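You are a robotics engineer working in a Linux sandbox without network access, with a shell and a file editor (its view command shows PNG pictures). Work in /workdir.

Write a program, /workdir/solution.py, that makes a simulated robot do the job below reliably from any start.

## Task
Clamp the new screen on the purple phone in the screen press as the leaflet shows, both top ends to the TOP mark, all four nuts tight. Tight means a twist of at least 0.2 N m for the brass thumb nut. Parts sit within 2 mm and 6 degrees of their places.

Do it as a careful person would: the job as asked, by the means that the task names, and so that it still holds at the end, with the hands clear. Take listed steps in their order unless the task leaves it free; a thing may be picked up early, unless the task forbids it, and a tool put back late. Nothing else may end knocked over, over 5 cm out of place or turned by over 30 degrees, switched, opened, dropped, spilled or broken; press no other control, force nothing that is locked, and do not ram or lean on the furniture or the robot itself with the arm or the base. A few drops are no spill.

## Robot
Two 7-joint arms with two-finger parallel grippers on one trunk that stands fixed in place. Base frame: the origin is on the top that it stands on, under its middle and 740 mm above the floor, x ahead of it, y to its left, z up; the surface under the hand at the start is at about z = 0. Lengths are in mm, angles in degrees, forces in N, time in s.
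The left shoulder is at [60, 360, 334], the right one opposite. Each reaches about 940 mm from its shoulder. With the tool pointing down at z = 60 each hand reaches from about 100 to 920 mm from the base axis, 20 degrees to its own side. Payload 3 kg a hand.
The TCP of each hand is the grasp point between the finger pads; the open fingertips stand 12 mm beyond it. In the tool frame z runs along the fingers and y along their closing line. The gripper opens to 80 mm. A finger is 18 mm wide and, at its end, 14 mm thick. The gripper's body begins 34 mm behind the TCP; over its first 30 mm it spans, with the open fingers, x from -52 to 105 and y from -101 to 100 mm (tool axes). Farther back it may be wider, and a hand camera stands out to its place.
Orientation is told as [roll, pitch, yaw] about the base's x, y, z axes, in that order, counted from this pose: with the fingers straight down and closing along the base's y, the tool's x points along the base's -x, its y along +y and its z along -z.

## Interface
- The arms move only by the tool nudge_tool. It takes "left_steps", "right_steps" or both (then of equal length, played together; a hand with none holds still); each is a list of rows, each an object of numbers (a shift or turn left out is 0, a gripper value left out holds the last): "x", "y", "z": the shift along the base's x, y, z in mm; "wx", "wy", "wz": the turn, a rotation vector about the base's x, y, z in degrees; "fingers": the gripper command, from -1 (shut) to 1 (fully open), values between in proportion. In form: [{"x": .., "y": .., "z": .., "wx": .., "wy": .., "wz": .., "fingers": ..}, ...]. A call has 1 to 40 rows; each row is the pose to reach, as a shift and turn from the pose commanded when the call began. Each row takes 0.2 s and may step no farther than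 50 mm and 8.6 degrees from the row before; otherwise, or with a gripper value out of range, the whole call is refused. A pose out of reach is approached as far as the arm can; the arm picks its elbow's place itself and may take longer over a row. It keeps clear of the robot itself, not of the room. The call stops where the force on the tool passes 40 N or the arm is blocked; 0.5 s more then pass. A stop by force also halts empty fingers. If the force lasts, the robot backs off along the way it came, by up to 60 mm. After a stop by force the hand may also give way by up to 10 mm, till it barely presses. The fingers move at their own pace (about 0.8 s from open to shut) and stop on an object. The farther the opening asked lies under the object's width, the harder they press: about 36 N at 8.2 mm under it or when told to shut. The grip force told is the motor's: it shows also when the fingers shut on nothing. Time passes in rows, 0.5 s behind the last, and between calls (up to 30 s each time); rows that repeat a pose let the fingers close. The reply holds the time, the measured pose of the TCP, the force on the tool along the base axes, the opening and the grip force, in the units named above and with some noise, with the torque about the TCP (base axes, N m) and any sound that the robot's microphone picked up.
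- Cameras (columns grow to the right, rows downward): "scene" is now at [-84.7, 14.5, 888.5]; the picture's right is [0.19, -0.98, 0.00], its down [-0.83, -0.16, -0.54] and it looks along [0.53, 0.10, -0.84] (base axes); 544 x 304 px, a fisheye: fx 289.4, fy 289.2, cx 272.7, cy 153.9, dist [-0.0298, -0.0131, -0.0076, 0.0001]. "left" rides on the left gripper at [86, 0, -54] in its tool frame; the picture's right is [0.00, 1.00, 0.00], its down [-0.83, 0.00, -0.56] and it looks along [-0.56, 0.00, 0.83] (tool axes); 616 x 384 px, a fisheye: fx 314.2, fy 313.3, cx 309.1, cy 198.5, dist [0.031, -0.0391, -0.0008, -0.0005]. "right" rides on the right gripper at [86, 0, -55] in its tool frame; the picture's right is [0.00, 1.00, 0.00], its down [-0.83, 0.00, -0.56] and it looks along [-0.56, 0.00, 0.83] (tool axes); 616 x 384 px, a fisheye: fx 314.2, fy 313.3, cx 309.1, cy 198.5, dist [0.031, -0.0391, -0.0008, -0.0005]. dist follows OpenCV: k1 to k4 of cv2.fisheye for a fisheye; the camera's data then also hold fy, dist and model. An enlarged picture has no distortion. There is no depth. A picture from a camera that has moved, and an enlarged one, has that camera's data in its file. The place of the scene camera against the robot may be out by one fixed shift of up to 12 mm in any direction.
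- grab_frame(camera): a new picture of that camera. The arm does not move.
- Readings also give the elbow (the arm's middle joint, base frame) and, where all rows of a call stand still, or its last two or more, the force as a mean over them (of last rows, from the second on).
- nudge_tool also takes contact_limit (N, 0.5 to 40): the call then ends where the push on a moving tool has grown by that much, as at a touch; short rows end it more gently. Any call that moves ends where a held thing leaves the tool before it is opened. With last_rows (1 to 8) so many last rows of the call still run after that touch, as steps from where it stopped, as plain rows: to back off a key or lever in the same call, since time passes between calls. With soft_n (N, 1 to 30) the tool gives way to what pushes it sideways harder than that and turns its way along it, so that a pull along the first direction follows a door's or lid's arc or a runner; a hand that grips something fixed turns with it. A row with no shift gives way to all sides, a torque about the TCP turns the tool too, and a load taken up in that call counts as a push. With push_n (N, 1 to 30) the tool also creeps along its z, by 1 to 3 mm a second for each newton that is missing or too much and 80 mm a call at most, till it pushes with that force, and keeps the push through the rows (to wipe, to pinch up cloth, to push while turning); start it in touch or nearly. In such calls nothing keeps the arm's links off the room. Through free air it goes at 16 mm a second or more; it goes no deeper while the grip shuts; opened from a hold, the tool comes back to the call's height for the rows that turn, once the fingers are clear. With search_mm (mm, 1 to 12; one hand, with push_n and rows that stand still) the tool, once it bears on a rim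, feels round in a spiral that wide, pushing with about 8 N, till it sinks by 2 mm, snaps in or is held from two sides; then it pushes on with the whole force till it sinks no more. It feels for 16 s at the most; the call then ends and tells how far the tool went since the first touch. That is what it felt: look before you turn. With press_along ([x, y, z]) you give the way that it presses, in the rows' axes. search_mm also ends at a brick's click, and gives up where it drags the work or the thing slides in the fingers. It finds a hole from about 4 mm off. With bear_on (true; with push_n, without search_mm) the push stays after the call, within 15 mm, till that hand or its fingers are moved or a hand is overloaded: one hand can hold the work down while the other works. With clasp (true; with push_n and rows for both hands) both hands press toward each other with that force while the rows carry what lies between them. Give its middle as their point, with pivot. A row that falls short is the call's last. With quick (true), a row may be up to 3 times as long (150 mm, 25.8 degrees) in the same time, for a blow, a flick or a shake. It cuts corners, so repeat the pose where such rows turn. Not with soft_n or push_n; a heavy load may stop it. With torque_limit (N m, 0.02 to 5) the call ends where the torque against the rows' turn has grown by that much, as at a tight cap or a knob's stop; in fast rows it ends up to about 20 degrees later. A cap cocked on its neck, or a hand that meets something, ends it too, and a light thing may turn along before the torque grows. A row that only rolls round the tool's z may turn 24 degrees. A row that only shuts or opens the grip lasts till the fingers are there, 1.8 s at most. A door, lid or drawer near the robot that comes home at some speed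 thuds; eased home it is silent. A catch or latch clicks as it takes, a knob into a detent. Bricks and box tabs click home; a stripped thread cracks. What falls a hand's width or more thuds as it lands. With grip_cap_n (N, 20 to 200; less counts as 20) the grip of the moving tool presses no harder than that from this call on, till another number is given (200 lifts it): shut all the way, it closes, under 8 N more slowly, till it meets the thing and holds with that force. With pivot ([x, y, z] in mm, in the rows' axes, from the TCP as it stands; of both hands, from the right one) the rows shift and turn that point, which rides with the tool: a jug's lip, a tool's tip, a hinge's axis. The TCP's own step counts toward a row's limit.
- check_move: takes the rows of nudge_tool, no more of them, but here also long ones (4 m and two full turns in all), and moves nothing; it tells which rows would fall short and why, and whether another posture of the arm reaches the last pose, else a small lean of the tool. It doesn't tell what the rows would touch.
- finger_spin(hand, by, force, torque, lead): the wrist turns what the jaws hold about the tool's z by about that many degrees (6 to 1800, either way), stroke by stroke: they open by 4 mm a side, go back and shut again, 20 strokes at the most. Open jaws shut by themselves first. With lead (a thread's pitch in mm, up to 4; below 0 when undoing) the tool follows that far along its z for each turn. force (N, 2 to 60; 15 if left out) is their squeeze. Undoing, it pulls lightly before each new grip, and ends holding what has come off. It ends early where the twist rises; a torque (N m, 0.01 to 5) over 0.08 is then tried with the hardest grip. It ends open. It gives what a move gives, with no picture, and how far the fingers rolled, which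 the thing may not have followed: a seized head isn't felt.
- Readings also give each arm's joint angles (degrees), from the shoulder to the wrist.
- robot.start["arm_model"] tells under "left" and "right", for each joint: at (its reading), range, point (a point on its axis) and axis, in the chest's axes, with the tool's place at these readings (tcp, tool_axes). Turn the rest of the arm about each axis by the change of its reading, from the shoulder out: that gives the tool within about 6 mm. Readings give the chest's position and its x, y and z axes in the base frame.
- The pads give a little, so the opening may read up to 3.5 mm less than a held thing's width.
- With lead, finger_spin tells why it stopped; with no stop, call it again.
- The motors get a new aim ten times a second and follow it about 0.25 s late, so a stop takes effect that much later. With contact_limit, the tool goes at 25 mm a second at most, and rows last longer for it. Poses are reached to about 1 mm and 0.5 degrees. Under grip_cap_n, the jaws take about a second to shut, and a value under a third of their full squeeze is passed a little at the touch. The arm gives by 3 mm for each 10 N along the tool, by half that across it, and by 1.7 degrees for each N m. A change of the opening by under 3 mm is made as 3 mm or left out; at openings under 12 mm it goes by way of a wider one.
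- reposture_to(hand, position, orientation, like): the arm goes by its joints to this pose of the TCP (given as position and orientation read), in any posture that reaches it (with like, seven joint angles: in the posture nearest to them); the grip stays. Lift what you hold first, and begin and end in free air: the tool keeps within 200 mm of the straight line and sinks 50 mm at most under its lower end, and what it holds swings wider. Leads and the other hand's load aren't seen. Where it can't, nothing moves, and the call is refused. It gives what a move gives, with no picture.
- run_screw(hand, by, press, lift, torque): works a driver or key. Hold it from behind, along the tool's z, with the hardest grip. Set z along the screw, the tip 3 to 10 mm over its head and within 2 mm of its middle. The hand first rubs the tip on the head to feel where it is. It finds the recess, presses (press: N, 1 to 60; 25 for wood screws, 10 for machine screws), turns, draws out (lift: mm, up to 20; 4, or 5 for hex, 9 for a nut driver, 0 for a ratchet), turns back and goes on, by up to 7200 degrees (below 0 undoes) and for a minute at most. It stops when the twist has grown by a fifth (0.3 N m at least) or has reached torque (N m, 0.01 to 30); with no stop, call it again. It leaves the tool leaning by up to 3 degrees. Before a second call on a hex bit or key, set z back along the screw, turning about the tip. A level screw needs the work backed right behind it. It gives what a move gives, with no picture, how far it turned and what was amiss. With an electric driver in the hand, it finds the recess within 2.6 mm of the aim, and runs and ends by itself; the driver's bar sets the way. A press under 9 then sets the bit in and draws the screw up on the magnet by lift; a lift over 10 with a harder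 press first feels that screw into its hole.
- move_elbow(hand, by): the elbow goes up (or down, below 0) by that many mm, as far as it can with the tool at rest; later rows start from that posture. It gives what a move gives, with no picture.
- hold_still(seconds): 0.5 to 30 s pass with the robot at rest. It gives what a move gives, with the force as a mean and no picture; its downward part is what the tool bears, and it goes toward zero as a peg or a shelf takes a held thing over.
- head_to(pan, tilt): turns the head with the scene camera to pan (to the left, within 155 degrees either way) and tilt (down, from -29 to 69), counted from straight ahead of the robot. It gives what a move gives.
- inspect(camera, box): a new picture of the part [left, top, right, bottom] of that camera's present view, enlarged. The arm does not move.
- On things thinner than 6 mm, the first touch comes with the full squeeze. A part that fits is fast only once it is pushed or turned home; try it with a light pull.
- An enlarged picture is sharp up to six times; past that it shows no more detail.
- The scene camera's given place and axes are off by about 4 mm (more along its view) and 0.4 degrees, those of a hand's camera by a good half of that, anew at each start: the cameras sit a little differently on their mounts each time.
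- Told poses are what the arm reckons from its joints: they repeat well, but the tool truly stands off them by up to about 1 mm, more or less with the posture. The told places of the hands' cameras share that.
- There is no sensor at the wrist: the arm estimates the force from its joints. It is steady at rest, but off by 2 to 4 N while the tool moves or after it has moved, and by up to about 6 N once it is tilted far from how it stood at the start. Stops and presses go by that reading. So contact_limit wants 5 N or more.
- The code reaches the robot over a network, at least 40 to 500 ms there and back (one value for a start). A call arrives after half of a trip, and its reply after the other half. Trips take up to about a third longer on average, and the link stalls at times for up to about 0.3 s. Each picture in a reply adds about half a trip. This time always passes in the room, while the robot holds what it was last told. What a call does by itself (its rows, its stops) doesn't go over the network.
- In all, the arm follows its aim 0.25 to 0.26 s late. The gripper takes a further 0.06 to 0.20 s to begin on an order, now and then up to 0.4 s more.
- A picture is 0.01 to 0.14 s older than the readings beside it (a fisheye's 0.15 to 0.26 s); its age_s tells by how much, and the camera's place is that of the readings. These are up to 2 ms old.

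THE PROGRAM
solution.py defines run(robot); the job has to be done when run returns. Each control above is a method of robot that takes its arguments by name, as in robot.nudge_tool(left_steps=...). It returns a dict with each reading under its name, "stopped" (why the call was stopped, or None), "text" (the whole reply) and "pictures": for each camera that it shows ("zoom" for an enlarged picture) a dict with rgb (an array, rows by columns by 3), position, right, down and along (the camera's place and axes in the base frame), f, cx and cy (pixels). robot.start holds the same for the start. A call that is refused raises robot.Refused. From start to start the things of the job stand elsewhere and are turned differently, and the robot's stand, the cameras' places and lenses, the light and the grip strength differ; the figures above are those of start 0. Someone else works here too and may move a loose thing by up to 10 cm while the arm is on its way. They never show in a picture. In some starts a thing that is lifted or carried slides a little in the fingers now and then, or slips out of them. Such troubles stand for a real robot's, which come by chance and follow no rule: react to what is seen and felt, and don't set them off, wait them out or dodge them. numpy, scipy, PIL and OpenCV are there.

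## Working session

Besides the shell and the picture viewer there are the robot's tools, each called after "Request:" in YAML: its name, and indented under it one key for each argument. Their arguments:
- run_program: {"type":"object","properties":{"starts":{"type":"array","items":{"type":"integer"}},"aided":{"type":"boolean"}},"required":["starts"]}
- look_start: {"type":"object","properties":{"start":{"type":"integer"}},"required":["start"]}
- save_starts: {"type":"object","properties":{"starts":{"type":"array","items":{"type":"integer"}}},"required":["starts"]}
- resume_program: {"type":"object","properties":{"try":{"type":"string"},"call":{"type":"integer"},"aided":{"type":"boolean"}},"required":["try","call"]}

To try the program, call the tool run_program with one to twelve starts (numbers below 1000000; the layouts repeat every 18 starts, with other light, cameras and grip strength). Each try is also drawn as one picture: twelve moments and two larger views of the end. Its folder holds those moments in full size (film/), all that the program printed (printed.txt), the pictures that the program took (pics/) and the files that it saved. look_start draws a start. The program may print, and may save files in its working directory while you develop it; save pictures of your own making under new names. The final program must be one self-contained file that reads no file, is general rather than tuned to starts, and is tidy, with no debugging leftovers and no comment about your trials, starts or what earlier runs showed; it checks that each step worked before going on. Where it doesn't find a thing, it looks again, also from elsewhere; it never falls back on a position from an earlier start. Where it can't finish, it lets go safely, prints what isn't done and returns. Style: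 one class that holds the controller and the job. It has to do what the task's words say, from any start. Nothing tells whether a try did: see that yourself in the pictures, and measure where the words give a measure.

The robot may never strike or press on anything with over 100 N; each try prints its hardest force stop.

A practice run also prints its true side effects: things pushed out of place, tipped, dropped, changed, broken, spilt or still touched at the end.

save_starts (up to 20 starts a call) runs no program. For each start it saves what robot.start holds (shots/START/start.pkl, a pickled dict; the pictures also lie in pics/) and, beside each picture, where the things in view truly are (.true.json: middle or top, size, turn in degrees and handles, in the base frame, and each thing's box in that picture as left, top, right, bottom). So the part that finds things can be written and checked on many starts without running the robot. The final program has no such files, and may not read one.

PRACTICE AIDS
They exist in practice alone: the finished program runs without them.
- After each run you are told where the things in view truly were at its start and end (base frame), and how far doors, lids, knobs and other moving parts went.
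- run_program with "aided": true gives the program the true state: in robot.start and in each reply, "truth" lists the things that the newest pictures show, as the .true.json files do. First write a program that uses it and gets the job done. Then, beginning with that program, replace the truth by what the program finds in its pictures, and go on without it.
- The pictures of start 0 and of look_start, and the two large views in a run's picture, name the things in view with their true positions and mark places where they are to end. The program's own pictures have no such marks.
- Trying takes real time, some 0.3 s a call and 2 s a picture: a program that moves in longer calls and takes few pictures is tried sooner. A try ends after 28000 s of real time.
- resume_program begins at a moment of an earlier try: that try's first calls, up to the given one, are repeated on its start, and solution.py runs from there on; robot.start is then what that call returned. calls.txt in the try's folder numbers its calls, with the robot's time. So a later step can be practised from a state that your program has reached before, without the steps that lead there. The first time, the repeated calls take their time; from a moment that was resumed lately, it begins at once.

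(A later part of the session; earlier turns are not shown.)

```bash
cd /workdir && sed -n 1,340p job.py
```

```text
from vis import *
# ------------------------------------------------------------------------------------ hands and arms

HANDS = {'left': 1, 'right': -1}
DOWN = turn(y=180)
TIP = 12.3  # the fingertips stand this far beyond the TCP


def tool_pose(place, yaw=0., pitch=0., roll=0.):
    return shift(*place) @ turn(z=yaw) @ turn(y=pitch) @ turn(x=roll) @ DOWN


def raised(pose, by):
    return moved(pose, UP * by)


def raised_solid(solid, by):
    return raised(solid[0], by), *solid[1:]


def backed(pose, by):
    return pose @ shift(z=-by)


def grip_width(kind, grasp):
    return SIZE[kind][2 if abs(grasp[2, 1]) > 0.7 else 1]


def yaw_and_lean(pose):
    lean = unit(np.cross(-UP, pose[:3, 2])) * angle(-UP, pose[:3, 2])
    return heading(-(turn(*-lean) @ pose)[:3, 0]), lean


def grid(xs, ys, zs, radius):
    return np.array(list(itertools.product(xs, ys, zs, [radius])), float)


@functools.cache
def hand_balls(opening):
    """The hand as small balls (x, y, z, radius) in the tool frame."""
    balls = [grid(np.linspace(-9, 9, 5), side * (opening / 2 + np.linspace(0, np.interp(z, (-22, -6), (26, 14)), 4)), [z], 2 * (z < -6))
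             for side in (-1, 1) for z in (TIP, 7, 2, -3, -9, -15, -22, -29)]
    balls += [grid(np.linspace(-20, 20, 5), np.linspace(-96, 96, 21), [-39], 5),
              grid((-22, 22), np.linspace(-92, 92, 11), (-60, -90), 10),
              grid((-47, -36), (-11, 0, 11), (-45, -60, -75), 5)]
    balls += [grid([x], (-14, 0, 14), [z], 6) for x, z in ((92, -53), (98, -60), (104, -68), (92, -75), (80, -60), (60, -75))]
    balls += [grid([x * np.cos(a)], [x * np.sin(a)], [z], 25) for a in np.arange(12) * np.pi / 6
              for x, z in ((65, -125), (30, -170), (45, -215), (30, -260))]
    return np.concatenate(balls)


def part_balls(kind, pose):
    length, width, height, _ = SIZE[kind]
    radius = min(height / 2, 5)
    balls = grid(*[np.linspace(radius - s / 2, s / 2 - radius, int(s / 8) + 2) for s in (length, width, height)], radius)
    return np.c_[apply(pose, balls[:, :3]), balls[:, 3]]


def finger_solids(pose, opening):
    return [box((-9, 9), side * (opening / 2 + np.array([0.5, out])), zs, 0, pose)
            for side in (-1, 1) for out, zs in ((14, (-6, TIP)), (24, (-34, -6)))]


def clearance(poses, balls, solids):
    """The least gap between the balls, at any of the poses, and the solids."""
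    points = np.concatenate([apply(pose, balls[:, :3]) for pose in poses])
    radii, gap = np.tile(balls[:, 3], len(poses)), 15.
    for solid in solids:
        reach = np.abs(solid[0][:3, :3]) @ solid[1] + 40
        near = (np.abs(points - place_of(solid[0])) < reach).all(1)
        if near.any():
            gap = min(gap, (distance(solid, points[near]) - radii[near]).min())
    return gap


def crowding(gap):
    """What a narrow gap adds to the cost of a plan."""
    return np.interp(gap, (0, 1.4, 3, 8), (4, 1, 0.3, 0)) if gap > 0.4 else np.inf


def overhang(kind, grasp, pose):
    """How far the fingertips reach below a part that they hold in a pose."""
    return height_span(kind, pose)[0] - min(apply(pose @ grasp, (x, 0, TIP))[2] for x in (-9, 9))


# ------------------------------------------------------------------------------------------- the job

# The steps of the leaflet: each part, and the seat of its middle in the press's frame.
STEPS = ([('phone', shift(z=4)), ('screen', shift(z=9)), ('pad', shift(z=15))]
         + [('sleeve', shift(x, y, PLATE_TOP + 11)) for x, y in STUDS]
         + [('bar', shift(x, 0, PLATE_TOP + 27) @ turn(z=90)) for x in (38, -38)]
         + [('washer', shift(x, y, PLATE_TOP + 33.5)) for x, y in STUDS]
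         + [('nut', shift(x, y, PLATE_TOP + 42.5)) for x, y in STUDS])
# How high over a part's underside the fingertips may end, the best first.
TIP_HEIGHT = {'phone': (1.5,), 'screen': (-0.8, 0.5), 'pad': (2, 5, 7.5), 'sleeve': (11, 15), 'bar': (2, 5, 7.5),
              'washer': (-1, 0.8), 'nut': (3, 7, 10.5)}
# The pitches of the tool, and its places along the part, with which a part can be put in its seat.
DIRECT_GRASPS = {'phone': ((0, 12, -12), (0, 12, -12, 21, -21)), 'screen': ((0,), (0, 12, -12, 21, -21)),
                 'pad': ((0, 15, -15, 30), (0, 20, -20)), 'sleeve': ((0, 15, -15, 30), (0,)), 'nut': ((0,), (0,)),
                 'bar': ((0, 15, -15, 30, -30), (0, 20, -20, 38, -38)), 'washer': ((0, 12, -12, 18, -18, 25, -25), (0,))}
PARKED = {'left': tool_pose((370, 365, 630)), 'right': tool_pose((370, -360, 660))}
NUT_GRIP = 8.5  # the height of the TCP over the middle of a nut that it turns
JAW_GAP = 3.5  # between each open finger and the part
TABLE_TOP = box((-300, 900), (-900, 900), (-200, 0))
TABLE = (290, 0), (350, 560)  # the middle and the half sizes of the area that is searched
SPOTS = [np.array([x, y, 10]) for y in (-420, -250, -80, 80, 250, 420) for x in (200, 410)]  # where the hands search
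TRAVEL_FLOOR = 34  # no loose part stands higher
TRIES = 12


class ScreenClamping:
    """Steers the two arms and does the job. A step that fails raises RuntimeError and is tried again."""

    def __init__(self, robot):
        self.robot, self.reading = robot, dict(robot.start)
        self.lens = {name: make_camera(picture) for name, picture in robot.start['pictures'].items()}
        self.aim = {hand: self.tool(hand) for hand in HANDS}  # the commanded poses, from which rows are counted
        self.mount = {hand: inverse(self.tool(hand)) @ self.lens[hand].pose for hand in HANDS}
        self.shoulder = {hand: np.add(robot.start['chest position'], robot.start['arm_model'][hand]['point'][1])
                         for hand in HANDS}
        self.mount_error = {hand: np.eye(4) for hand in HANDS}
        self.scene_error = np.eye(4)
        self.press = self.mat = self.leaflet = None  # the mat's frame is that of the press as first seen
        self.press_seen_by = {}
        self.parts, self.ribs = [], []
        self.snags = []  # where the fingertips have met something that is not known otherwise
        self.barred = {hand: [] for hand in HANDS}  # poses that the arm has turned out not to reach
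        self.hand = None  # the hand at work; the other one is parked
        self.held = self.grasp = None  # the part in it, and the tool's pose in that part's frame
        self.press_lost = False
        self.unsure = False  # whether a part may have come to lie in its seat unseen

    # -------------------------------------------------------------------------------------- controls

    def call(self, control, **arguments):
        reply = getattr(self.robot, control)(**arguments)
        self.reading.update(reply)
        return reply

    def tool(self, hand=None):
        hand = hand or self.hand
        roll, pitch, yaw = self.reading[hand + '_orientation']
        return tool_pose(self.reading[hand + '_position'], yaw, pitch, roll)

    def opening(self):
        return self.reading[self.hand + '_grip_width']

    def rows(self, poses, **extra):
        start, rotation, rows = self.aim[self.hand], np.zeros(3), []
        for pose in poses:
            short = rotation_between(start, pose)
            rotation = min((short, short - 360 * unit(short)), key=lambda way: np.linalg.norm(way - rotation))
            step = map(float, (*place_of(pose) - place_of(start), *rotation))
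            rows.append(dict(zip(('x', 'y', 'z', 'wx', 'wy', 'wz'), step), **extra))
        return {self.hand + '_steps': rows}

    def follow(self, poses, opening=None, **options):
        """Moves the tool through the poses; returns why it was stopped, if it was."""
        fingers = {} if opening is None else {'fingers': min(opening / 40 - 1, 1.)}
        stopped = self.call('nudge_tool', **self.rows(poses, **fingers), **options)['stopped']
        way = [self.aim[self.hand], *poses]
        self.aim[self.hand] = self.tool() if stopped else poses[-1]
        if stopped and "row's line" in stopped:
            line_of_rows = [moved(a, share * (b - a)[:3, 3]) for a, b in zip(way, poses) for share in np.linspace(0, 1, 20)]
            self.aim[self.hand] = min(line_of_rows, key=lambda pose: np.linalg.norm((pose - self.tool())[:3, 3]))
        return stopped

    def set_fingers(self, opening, **options):
        self.follow([self.aim[self.hand]], opening, **options)

    def zoom(self, name, place, radius):
        """An enlarged picture round a place."""
        lens = self.lens[name] if name == 'scene' else posed(self.lens[name], self.tool(name) @ self.mount[name])
        size = np.array(lens.image.shape[1::-1])
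        half = min(radius * lens.focus[0] / np.linalg.norm(place - place_of(lens.pose)), size[1] / 2)
        middle = np.clip(project(lens, place), half, size - half)
        camera = make_camera(self.call('inspect', camera=name, box=[int(v) for v in (*middle - half, *middle + half)])['pictures']['zoom'])
        return posed(camera, self.scene_error @ camera.pose if name == 'scene' else camera.pose @ self.mount_error[name])

    # ---------------------------------------------------------------------------- the room, as known

    def floor_at(self, place):
        return MAT_TOP if distance(mat_solid(self.mat), np.r_[place[:2], 1.5]) < 0 else 0

    def underside(self, part):
        return max(height_span(part.kind, part.pose)[0], self.floor_at(place_of(part.pose)))

    def things(self, without=None):
        """The solids that stand on the table, apart from the robot."""
        solids = [] if self.leaflet is None else [leaflet_solid(self.leaflet)]
        if self.press is not None:
            solids += press_solids(self.press)
        return solids + [part_solid(part.kind, part.pose) for part in self.parts if part is not without and part is not self.held]

    def obstacles(self, without=None):
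        solids = self.things(without) + self.ribs + self.snags + ROBOT_FEET + ROBOT_UPRIGHTS + [TABLE_TOP]
        return solids if self.mat is None else solids + [mat_solid(self.mat), *peg_solids(self.mat)]

    def seated_solids(self):
        return [part_solid(part.kind, part.pose) for part in self.parts if part.seated]

    def floors(self, kind, near, place):
        """The heights on which a part at a place may rest; from afar its ribs cannot be told from the mat."""
        heights = {RIB_TOP} if kind in RIBS else set()
        if near or not heights:
            heights.add(self.floor_at(place))
        for solid in press_solids(self.press)[:1] + self.seated_solids():
            if distance(solid, np.r_[place[:2], solid[0][2, 3]]) < 20:
                heights.add(round(solid[0][2, 3] + solid[1][2]))
        return sorted(heights)

    # --------------------------------------------------------------------------------------- motion

    def arm_bearing(self, hand, pose):
        """The direction in which the arm points, and the yaw of the tool counted on from the middle of the wrist's range."""
        bearing = heading(apply(pose, (0, 0, -207)) - self.shoulder[hand])
        middle = bearing - 45 * HANDS[hand]
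        return bearing, middle, wrap(yaw_and_lean(pose)[0] - middle)

    def arm_shape(self, hand, pose):
        """With the elbow up: how far the wrist is from the shoulder, and how far the upper arm leans forward."""
        outward = np.cross(np.cross(pose[:3, 2], turn(z=self.arm_bearing(hand, pose)[0])[:3, 0]), pose[:3, 2])
        wrist = apply(pose, (0, 0, -207)) - 88 * unit(outward) - self.shoulder[hand]
        span = np.clip(np.linalg.norm(wrist), 70, 719)
        return span, angle(wrist, UP) - np.degrees(np.arccos(np.clip((span ** 2 - 47600) / (653 * span), -1, 1))) - 14.6

    def strain(self, hand, pose, turning=False):
        """How near its limits the arm is in a pose: 0 at ease, 1 and over beyond them."""
        (bearing, _, twist), (span, lean) = self.arm_bearing(hand, pose), self.arm_shape(hand, pose)
        beside = np.linalg.norm((apply(pose, (0, 0, -250)) - self.shoulder[hand] * (1, -1, 1))[:2])  # from the other shoulder
        fold = 30 if turning else 60 if hand == 'left' else 110  # a tightly folded arm does not turn a nut on the spot
        strains = [(abs(twist) - 100) / 55, (span - 640) / 76, (300 - span) / fold, (235 - beside) / 60]
        if hand == 'left':  # its elbow swings out toward the wall where the upper arm leans back
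            strains.append(316 * np.sin(np.radians(lean)) * np.sin(np.radians(bearing)) / 45)
        return max(0, *strains)

    def between(self, start, goal, step=40, twist=8):
        """The poses on the straight way, turning as the wrist's range allows."""
        ends = [np.r_[place_of(pose), sum(self.arm_bearing(self.hand, pose)[1:]), yaw_and_lean(pose)[1]] for pose in (start, goal)]
        way = ends[1] - ends[0]
        count = int(max(np.linalg.norm(way[:3]) / step, np.hypot(way[3], np.linalg.norm(way[4:]) * 1.1) / twist)) + 1
        return [shift(*p[:3]) @ turn(*p[4:]) @ turn(z=p[3]) @ DOWN for p in np.linspace(*ends, count + 1)[1:]]

    def in_reach(self, poses):
        """Asks the robot whether the arm can follow the poses."""
        picked = [poses[i] for i in np.unique(np.linspace(0, len(poses) - 1, 40).round().astype(int))]
        return self.hand + ' hand would fall short' not in self.robot.check_move(**self.rows(picked))

    def routes(self, goal):
        """Ways to the goal that keep clear of everything known, the simplest first."""
        start, solids = self.aim[self.hand], self.obstacles() + [raised_solid(TABLE_TOP, TRAVEL_FLOOR)]
        balls = np.concatenate([hand_balls(round(self.opening())),
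                                part_balls(self.held.kind, inverse(self.grasp)) if self.held else hand_balls(80)])
        hub = np.array([390, -40 * HANDS[self.hand], 160])
        stops = [start, raised(start, max(130 - start[2, 3], 1)), moved(start, hub - place_of(start)),
                 moved(goal, hub - place_of(goal)), raised(goal, max(130 - goal[2, 3], 1)), goal]
        margin = min(8, *[clearance([pose], balls, solids) - 1 for pose in (start, goal)])
        limit = max(1, self.strain(self.hand, start) + 0.05)

        @functools.cache
        def leg(i, j):
            poses = self.between(stops[i], stops[j], 15, 6)
            return max(self.strain(self.hand, pose) for pose in poses) < limit and clearance(poses, balls, solids) >= margin

        for count in range(5):
            for vias in itertools.combinations(range(1, 5), count):
                legs = list(zip((0, *vias), (*vias, 5)))
                if all(leg(*ends) for ends in legs):
                    yield [pose for i, j in legs for pose in self.between(stops[i], stops[j])]

    def raise_elbow(self):
        """With the tool at rest, brings the elbow into the upright plane through the shoulder and the wrist."""
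        pose, side, bend = self.aim[self.hand], HANDS[self.hand], self.reading[self.hand + '_joint angles'][3]
        (bearing, _, twist), (_, lean) = self.arm_bearing(self.hand, pose), self.arm_shape(self.hand, pose)
        posture = np.array([-side * bearing, lean, 0, bend, 0, 180 - bend - lean, side * twist - 45])
        orientation = Rotation.from_matrix((pose @ DOWN)[:3, :3]).as_euler('xyz', degrees=True)
        with contextlib.suppress(self.robot.Refused):
            if self.call('reposture_to', hand=self.hand, position=place_of(pose).tolist(),
                         orientation=orientation.tolist(), like=posture.tolist())['stopped']:
                raise RuntimeError('the %s elbow does not come up' % self.hand)

    def mind_elbow(self):
        """Keeps the elbow from swinging far out or in; returns how many rows may be played before the next look at it."""
        pose, swivel = self.aim[self.hand], abs(self.reading[self.hand + '_joint angles'][2])
        strict = pose[2, 3] > 250 or self.hand == 'left' and self.reading['left_elbow'][1] > 395
        if swivel > (10 if strict else 30) and pose[2, 3] > 80 + 0.7 * swivel and clearance([pose], hand_balls(80), self.obstacles()) > 14:
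            self.raise_elbow()
        return int(np.clip((425 - self.reading['left_elbow'][1]) / 18, 4, 20)) if self.hand == 'left' else 20

    def play(self, poses, opening=None):
        left = list(poses)
        while left:
            count = self.mind_elbow() if len(poses) > 4 else 20
            stopped = self.follow(left[:count] + left[-1:] * 2 * (count >= len(left)), opening)
            del left[:count]
            if stopped:
                raise RuntimeError('a move was ' + stopped)
        lag = place_of(self.tool()) - place_of(poses[-1])
        if np.linalg.norm(lag) > 6:
            raise RuntimeError('the arm fell short')
        if len(poses) > 3:  # after a longer free move the tool stands close to its aim, so the record of that is set right
            self.aim[self.hand] = moved(poses[-1], 0.4 * lag, 0.4 * rotation_between(poses[-1], self.tool()))

    def try_travel(self, goal, opening=None, then=()):
        """Goes to the goal and on through further poses, if there is a way; returns whether there was."""
        for poses in itertools.islice(self.routes(goal), 4):
            if self.in_reach([*poses, *then]):
                self.play([*poses, *then], opening)
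                return True
        return False

    def travel(self, goal, opening=None, then=()):
        if not self.try_travel(goal, opening, then):
            raise RuntimeError('there is no free way for the %s hand' % self.hand)

    def glide(self, goal, step=20):
        self.play(self.between(self.aim[self.hand], goal, step))

    def feel_down(self, goal, step=2., force=8):
        """Goes slowly to the goal, unless something is touched; returns the height that is left."""
        poses = self.between(self.aim[self.hand], goal, step)
        for first in range(0, len(poses), 40):
            if self.follow(poses[first:first + 40], contact_limit=force):
                break
        return self.tool()[2, 3] - goal[2, 3]

    def gate(self):
        """The pose through which the hand leaves and enters its parking place."""
        return tool_pose((460, self.shoulder[self.hand][1], 270))

    def park(self):
        if self.hand:
            self.travel(self.gate())
            self.glide(PARKED[self.hand], 45)
            self.mind_elbow()
            self.hand = None

    def use(self, hand):
        if hand != self.hand:
            self.park()
```

```bash
cd /workdir && sed -n 341,680p job.py
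```

```text
            self.hand = hand
            self.glide(self.gate(), 45)

    # --------------------------------------------------------------------------------------- seeing

    def overview(self, pan):
        """Pictures of the whole table from the head."""
        self.park()
        self.call('head_to', pan=pan, tilt=66)
        self.lens['scene'] = make_camera(self.call('grab_frame', camera='scene')['pictures']['scene'])
        return [self.zoom('scene', np.array([290, y, 0]), 275) for y in (0, 260, -260)]

    def get_bearings(self):
        """Finds the press, the leaflet and the parts."""
        for self.hand in sorted(HANDS, key=lambda hand: -abs(self.tool(hand)[1, 3])):
            self.park()
        for pan in (0, 15, -15):
            cameras = self.overview(pan)
            found = [hit for camera in cameras for hit in detect(camera, 'press', *TABLE)]
            leaflet, score = locate(self.lens['scene'], 'leaflet', [shift(500) @ turn(z=yaw) for yaw in range(-12, 13, 3)],
                                    220, (20, 20, 1, .5, .5, 5))
            if found and score > SEEN:
                break
        else:
            raise RuntimeError('the press or the leaflet is not to be seen')
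        seen = levelled(max(found, key=lambda hit: hit[1])[0])
        self.leaflet, self.press = leaflet, seen
        self.calibrate('right')
        self.press = self.mat = self.press_seen_by['right']
        self.scene_error = self.press @ inverse(seen @ turn(z=180 * (self.press[:3, 0] @ seen[:3, 0] < 0)))
        cameras = [posed(camera, self.scene_error @ camera.pose) for camera in cameras]
        leaflet = moved(self.scene_error @ leaflet, -UP * self.scene_error[2, 3])
        self.leaflet = fit(cameras, 'leaflet', leaflet, 8, (20, 20, .5, .3, .3, 5))[0]
        for camera in cameras:
            self.take_stock(camera, *TABLE)
        return True

    def calibrate(self, hand):
        """Looks at the press from three sides, to measure it and how the hand's camera really sits."""
        self.use(hand)
        cameras, presses = [], []
        above = tool_pose(place_of(self.press) + (0, 0, 125))
        middle = self.arm_bearing(hand, above)[1]
        for twists in ((-85, -60, -40), (0, 15, -15), (85, 60, 40)):
            if not any(self.try_travel(moved(above, rotation=UP * (middle + twist)), 80) for twist in twists):
                continue
            camera = self.zoom(hand, place_of(self.press), 115)
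            guesses = [shift(*self.press[:2, 3], BED_TOP + z) @ turn(z=heading(self.press[:3, 0]) + yaw)
                       for z in (-5, 0, 5) for yaw in (-2, 0, 2)]
            press, score = locate(camera, 'press', guesses, 25, (10, 10, 10, 2, 2, 3), self.seated_solids())
            if score > SEEN:
                cameras.append(camera)
                presses.append(press)
        if len(cameras) < 2:
            raise RuntimeError('the %s hand does not see the press' % hand)
        error, press = hand_eye(cameras, presses, self.seated_solids())
        if not self.press_seen_by:
            press = press @ max((np.eye(4), turn(z=180)), key=lambda way: sum(map(lettering, cameras, presses @ way)))
        self.mount_error[hand], self.press_seen_by[hand] = error, press

    def use_calibrated(self, hand):
        if hand not in self.press_seen_by:
            self.calibrate(hand)
        self.use(hand)

    def occluders(self, near):
        fingers = finger_solids(self.tool(), self.opening()) if near else []
        return [leaflet_solid(self.leaflet), *ROBOT_FEET, *press_solids(self.press)[1:], *self.seated_solids(), *fingers]

    def take_stock(self, camera, centre, half):
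        """Brings the list of loose parts up to date from a picture; returns those that it shows."""
        near = place_of(camera.pose)[2] < 500
        occluders = self.occluders(near)
        for kind in ('phone', 'screen', 'pad', 'bar', 'nut', 'sleeve', 'washer'):
            if not self.wanted(kind):
                continue
            floors = functools.partial(self.floors, kind, near)
            bed = [box((-59, 59), (-26, 26), (-1, 0), 0, self.press)] * (kind in ('screen', 'washer'))
            hits = detect(camera, kind, centre, half, floors, occluders + bed)
            for part in self.loose(kind) if near else ():
                place = place_of(part.pose)
                if in_view(camera, place, occluders):
                    part.score *= 0.7
                    if all(np.linalg.norm(place - place_of(pose)) > 4 or score < SURE for pose, score in hits):
                        hits.append(locate(camera, kind, [part.pose], 10, NEAR, occluders))
                        hits.append(find_part(camera, kind, place, 10, heading(part.pose[:3, 0]) + YAWS, floors(place), occluders))
            for pose, score in sorted(hits, key=lambda hit: hit[1]):
                if score > (SURE if near else SEEN):
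                    self.note(kind, pose, score, camera)
            occluders += [part_solid(kind, part.pose) for part in self.loose(kind) if kind not in ROUND or part.camera is camera]
        return [part for part in self.parts if part.camera is camera]

    def note(self, kind, pose, score, camera):
        """Enters a sighting in the list of parts, which keeps the surest of each kind."""
        near = place_of(camera.pose)[2] < 500
        pose = at_rest(camera, kind, pose, self.floors(kind, near, place_of(pose)), near)
        twins = [part for part in self.parts if part.kind == kind and np.linalg.norm((part.pose - pose)[:2, 3]) < 13]
        if any(twin.seated or twin.score > score and not near for twin in twins):
            return
        for twin in twins:
            self.forget(twin)
        self.parts.append(SimpleNamespace(kind=kind, pose=pose, score=score + 0.1 * near, seated=False, camera=camera))
        for part in sorted(self.loose(kind), key=lambda part: -part.score)[self.wanted(kind):]:
            self.forget(part)
        if near and kind in RIBS and abs(height_span(kind, pose)[0] - RIB_TOP) < 0.1:
            (places, x, y), foot = RIBS[kind], moved(self.mat, (*(pose - self.mat)[:2, 3], -BED_TOP))
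            ribs = [box((along - x, along + x), (-y, y), (0, RIB_TOP), 0, foot) for along in places]
            self.ribs = [old for old in self.ribs if all(np.linalg.norm((old[0] - new[0])[:2, 3]) > 15 for new in ribs)] + ribs

    def wanted(self, kind):
        return sum(step[0] == kind for step in STEPS) - sum(part.kind == kind and part.seated for part in self.parts)

    def loose(self, kind):
        return [part for part in self.parts if part.kind == kind and not part.seated and part is not self.held]

    def forget(self, part):
        self.parts = [other for other in self.parts if other is not part]

    def viewpoints(self, hand, place, height, like=None):
        """Poses from which a hand's camera looks at a place, the easiest first."""
        found = []
        for yaw, (pitch, roll) in itertools.product(range(0, 360, 15), ((0, 0), (20, 0), (-20, 0), (0, 20), (0, -20), (40, 0))):
            pose = tool_pose(place, yaw, pitch, roll) @ shift(z=-height)
            strain = self.strain(hand, pose)
            if strain < 1:
                away = 0 if like is None else np.linalg.norm(rotation_between(like, pose)) / 90
                found.append((strain ** 2 + away + np.hypot(pitch, roll) / 30, pose))
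        balls, solids = hand_balls(80), self.obstacles()
        return (pose for _, pose in sorted(found, key=lambda item: item[0]) if clearance([pose], balls, solids) > 8)

    def look_at(self, place, height, radius, like=None):
        """A picture of a place by the hand at work."""
        for pose in itertools.islice(self.viewpoints(self.hand, place, height, like), 0, 24, 3):
            if self.try_travel(pose, 80):
                return self.zoom(self.hand, place, radius)
        raise RuntimeError('the %s hand finds no place to look from' % self.hand)

    def examine(self, part, like):
        """Looks closely at a loose part and its neighbours; returns the part as it lies now."""
        place, (height, radius) = place_of(part.pose), (95, 60) if part.kind in ROUND else (120, 90)
        shown = self.take_stock(self.look_at(place, height, radius, like), place, 1.3 * radius)
        for other in sorted(shown, key=lambda other: np.linalg.norm(place_of(other.pose) - place)):
            if other.kind == part.kind and np.linalg.norm(place_of(other.pose) - place) < 25:
                return other
        self.forget(part)
        self.look_around(place)
        raise RuntimeError('the %s is not where it was' % part.kind)

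    def look_around(self, place):
        self.take_stock(self.look_at(place, 190, 150, self.tool()), place, 190)

    def easier_hand(self, place, turning=False):
        return min(HANDS, key=lambda hand: min(self.strain(hand, tool_pose(place, yaw), turning) for yaw in range(0, 360, 45))
                   + 0.3 * (hand != self.hand))

    def search(self, kind):
        """Looks for a kind of part from the head, and then from the hands, spot by spot."""
        for part in self.parts:
            part.score *= 0.8
        for pan in (0, -25, 25):
            for camera in self.overview(pan):
                self.take_stock(camera, *TABLE)
            if self.loose(kind):
                return
        for place in [place_of(self.press), *SPOTS]:
            self.use_calibrated(self.easier_hand(place + 100 * UP))
            with contextlib.suppress(RuntimeError):
                self.look_around(place)
            if self.loose(kind):
                return
        raise RuntimeError('no %s is to be found' % kind)

    # ------------------------------------------------------------------------------------- planning

    def room_for(self, kind, grasp, pose, solids):
        """The least gap that the open hand has at a part, coming in or lifting it."""
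        tool = pose @ grasp
        poses = [tool, raised(tool, 15), raised(tool, 40)] + [backed(tool, by) for by in (15, 40) if tool[2, 2] > -0.99]
        return clearance(poses, hand_balls(grip_width(kind, grasp) + 2 * JAW_GAP), solids)

    def is_barred(self, hand, pose):
        marks = (0, 0, -250), (0, 100, -50)
        return any(np.abs(apply(pose, marks) - apply(other, marks)).max() < 12 for other in self.barred[hand])

    def plans(self, part, options, direct=False, hands=HANDS):
        """The options (cost, grasp, where the part may be put) that a hand has room and reach for, the cheapest first."""
        solids, queue, order = self.obstacles(part), [], itertools.count()

        def offer(cost, check, *choice):
            if cost < np.inf:
                heapq.heappush(queue, (cost, next(order), check, choice))

        def effort(hand, pose, lift, turning=False):
            strain = max(self.strain(hand, pose, turning), self.strain(hand, raised(pose, lift)))
            return strain ** 2 if strain < 1 else np.inf

        def check_pick(cost, hand, grasp, targets):
            if self.held or not self.is_barred(hand, part.pose @ grasp):
                gap = 15 if self.held else self.room_for(part.kind, grasp, part.pose, solids)
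                offer(cost + crowding(gap), choose_targets, hand, grasp, targets)

        def choose_targets(cost, hand, grasp, targets):
            for target in targets:
                twist = angle(target[:3, :3] @ grasp[:3, 0], part.pose[:3, :3] @ grasp[:3, 0])
                offer(cost + effort(hand, target @ grasp, 70, direct and part.kind == 'nut') + twist / 2000, check_put, hand, grasp, target)

        def check_put(cost, hand, grasp, target):
            gap = self.room_for(part.kind, grasp, raised(target, max(overhang(part.kind, grasp, target) + 0.5, 1.5)), solids)
            offer(cost + crowding(gap), None, hand, grasp, target)

        for hand, (cost, grasp, targets) in itertools.product(hands, options):
            change = 0.4 * (hand != self.hand) + 0.4 * (hand not in self.press_seen_by)
            offer(cost + change + (0 if self.held else effort(hand, part.pose @ grasp, 45)), check_pick, hand, grasp, targets)
        while queue:
            cost, _, check, choice = heapq.heappop(queue)
            if check:
                check(cost, *choice)
                continue
            hand, grasp, target = choice
            if not self.is_barred(hand, target @ grasp) and (self.held or not self.is_barred(hand, part.pose @ grasp)):
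                yield SimpleNamespace(cost=cost, part=part, hand=hand, grasp=grasp, target=target, direct=direct)

    def grasps(self, kind, pitches, offsets, on_edge=False):
        """(cost, grasp) for the ways to take a part from its upper side."""
        height = SIZE[kind][1 if on_edge else 2]
        tips = (height - 7,) if on_edge else TIP_HEIGHT[kind]
        for (rank, tip), yaw, pitch, along in itertools.product(
                enumerate(tips), range(0, 360, 15 if kind in ROUND else 180), pitches, offsets):
            corner = 0 if kind == 'washer' else 9 * np.sin(np.radians(abs(pitch)))  # a washer touches the pads' middle only
            z = tip - height / 2 + TIP * np.cos(np.radians(pitch)) + corner
            yield 0.8 * rank + abs(pitch) / 15 + abs(along) / 30, tool_pose((along, 0, z), yaw, pitch)

    def side_grasps(self, part):
        """(cost, grasp) for the ways to take a round part that does not stand upright, with the jaws level."""
        pose, floor = part.pose, self.underside(part)
        for spin, pitch, tip in itertools.product(range(0, 360, 30 if pose[2, 2] < -0.98 else 180), range(-50, 51, 4), (1.2, 3.5)):
            tool = tool_pose(place_of(pose), heading(pose[:3, 1]) - 90 + spin, pitch)
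            depth = (floor + tip + 9 * abs(tool[2, 0]) - pose[2, 3]) / -tool[2, 2] + TIP
            if depth < TIP - 2:
                yield abs(pitch) / 60 + 2 * (tip > 2), inverse(pose) @ backed(tool, max(depth, 3))

    def direct_plans(self, part, seat):
        """Plans by which the part goes straight to its seat."""
        kind, grasps = part.kind, []
        step = 30 if kind in ROUND else 360 if kind in MARKINGS else 180
        targets = [self.press @ seat @ turn(z=yaw) for yaw in range(0, 360, step)]
        if part.pose[2, 2] > 0.7:
            grasps = self.grasps(kind, *DIRECT_GRASPS[kind])
        elif kind == 'nut':
            grasps = [(cost + 5 + 3 * grasp[2, 2], grasp) for cost, grasp in self.side_grasps(part) if grasp[2, 2] < -0.25]
        return self.plans(part, [(cost, grasp, targets) for cost, grasp in grasps], True)

    def free_places(self, part, lean):
        """Poses in which a part may be set down in the open, leaning so (a turn in its own frame)."""
        solids = self.things(part) + self.ribs + peg_solids(self.mat) + ROBOT_FEET
        spots = apply(self.mat, list(itertools.product(range(-300, 301, 15), range(-180, 166, 15), [6 - BED_TOP])))
        room = np.min([distance(solid, spots) for solid in solids], 0)
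        merit = np.minimum(room, 55) - 0.08 * np.linalg.norm(spots - (380, 0, 0), axis=1)
        edge, poses, used = distance(mat_solid(self.mat @ shift(z=5)), spots * (1, 1, 0) + UP * 6.5), [], []
        merit[(room < SIZE[part.kind][1] / 2 + 10) | (edge > 0) & (edge < SIZE[part.kind][1] / 2 + 10)] = -np.inf
        for spot in spots[np.argsort(-merit)[:np.isfinite(merit).sum()]]:
            if len(used) < 6 and all(np.linalg.norm(spot - other) > 70 for other in used):
                floor = self.floor_at(spot)
                for yaw in range(0, 360, 30):
                    pose = shift(*spot[:2], floor - height_span(part.kind, lean)[0]) @ turn(z=yaw) @ lean
                    balls = part_balls(part.kind, pose)
                    inside = distance(mat_solid(self.mat), balls[:, :3] * (1, 1, 0) + UP * 1.5) < 0
                    if (inside == (floor > 0)).all() and clearance([np.eye(4)], balls, solids) > 8:
                        poses.append(pose)
                        used += [spot] * (not used or used[-1] is not spot)
        return poses

    def tilting_options(self, part, lean, spots, offsets=(0,)):
        """(cost, grasp, targets) for the ways to take a round part by its side and set it down at the spots."""
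        for (cost, grasp), offset in itertools.product(self.side_grasps(part), offsets):
            grasp = shift(z=offset) @ grasp
            targets = [spot @ turn(z=(heading(grasp[:3, 1]) + 1) % 180 - 91) for spot in spots]
            if targets and self.room_for(part.kind, grasp, targets[0], [raised_solid(TABLE_TOP, -1.5)]) > 0:
                yield cost + lean / 10 + abs(offset) / 8, grasp, targets

    def round_options(self, part):
        """Ways to set down a round part that does not stand upright: nearer to upright, or else as it lies in a handier place."""
        kind, pose, solids = part.kind, part.pose, self.obstacles(part)
        tilt, floor = angle(pose[:3, 2], UP), self.underside(part)
        rests = [(90, 1)] if tilt > 130 else [(0, 1), (180, -1)] if kind == 'sleeve' else [(0, 1)]
        options = [option for (rest, way), lean in itertools.product(rests, (0, 5, 10, 15) if tilt > 130 else (0, 7, 14, 20))
                   for option in self.tilting_options(part, lean, self.free_places(part, turn(y=rest + way * lean)))]
        righting = [grasp for _, grasp, _ in sorted(options, key=lambda option: option[0])[:8]]

        def handy(spot):
            return any(min(self.strain(hand, spot @ grasp) for hand in HANDS) < 0.7 and self.room_for(kind, grasp, spot, solids) > 3
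                       for grasp in righting)

        spots = [spot for spot in self.free_places(part, turn(y=tilt)) if np.linalg.norm((spot - pose)[:2, 3]) > 30]
        spots = list(filter(handy, spots)) or spots
        options += [(cost + 5, *rest) for cost, *rest in self.tilting_options(part, 0, spots, (0, 4, -4) if kind == 'sleeve' else (0,))]
        if kind == 'sleeve':  # by its ends
            for way, pitch, aside in itertools.product((90, 270), (0, 15, -15, 30), (0, 4, -4)):
                tool = tool_pose((*pose[:2, 3], floor + 1.5 + TIP + 9 * abs(np.sin(np.radians(pitch)))), heading(pose[:3, 2]) + way, pitch)
                options.append((5 + abs(pitch) / 30 + abs(aside) / 8, inverse(pose) @ tool @ shift(x=aside), spots))
        return options

    def staging_plans(self, part):
        """Plans by which a part that lies badly is set down in the open, so that it comes to rest as it should."""
        kind, pose, options = part.kind, part.pose, []
        offsets = (0,) if kind in ROUND else (0, 22, -22, 44, -44) + (58, -58) * (kind == 'bar')
        if kind in ROUND and pose[2, 2] < 0.9:
            options = self.round_options(part)
        elif kind in ('bar', 'pad') and pose[2, 2] < 0.7:
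            side = turn(x=90 * np.sign(pose[2, 1]))
            for roll in (34, 31):
                targets = [target for way in (1, -1) for target in self.free_places(part, side @ turn(x=way * roll))]
                options += [(cost + 34 - roll, inverse(side) @ grasp, targets)
                            for cost, grasp in self.grasps(kind, (0, 15, -15, 30), offsets, True)]
        if pose[2, 2] > 0.7:
            targets = self.free_places(part, np.eye(4))
            options += [(cost, grasp, targets) for cost, grasp in self.grasps(kind, (0, 15, -15, 30, -30, 42, -42), offsets)]
        return self.plans(part, [(cost + 5, grasp, targets) for cost, grasp, targets in options])

    def plans_for(self, part, seat):
        yield from self.direct_plans(part, seat)
        yield from self.staging_plans(part)

    def feasible(self, plan):
        """Asks the robot whether the arm at work reaches the poses of a plan, and bars one that it does not."""
        for pose in [plan.part.pose @ plan.grasp] * (not self.held) + [plan.target @ plan.grasp]:
            above = raised(pose, 70)
            ways = itertools.islice(self.routes(above), 2)
            if not any(self.in_reach(way + self.between(above, pose, 25)) for way in ways):
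                self.barred[plan.hand].append(pose)
                return False
        return True

    # ------------------------------------------------------------------------------------- handling

    def sight_again(self, part):
        """Checks from just above a part that it still lies there, and measures it from both pictures."""
        kind, free = part.kind, 0.02 if part.kind in ROUND else 1.5
        camera = self.zoom(self.hand, place_of(part.pose), 0.6 * SIZE[kind][0] + 20)
        hiding = finger_solids(self.tool(), self.opening()) + self.things(part)
```

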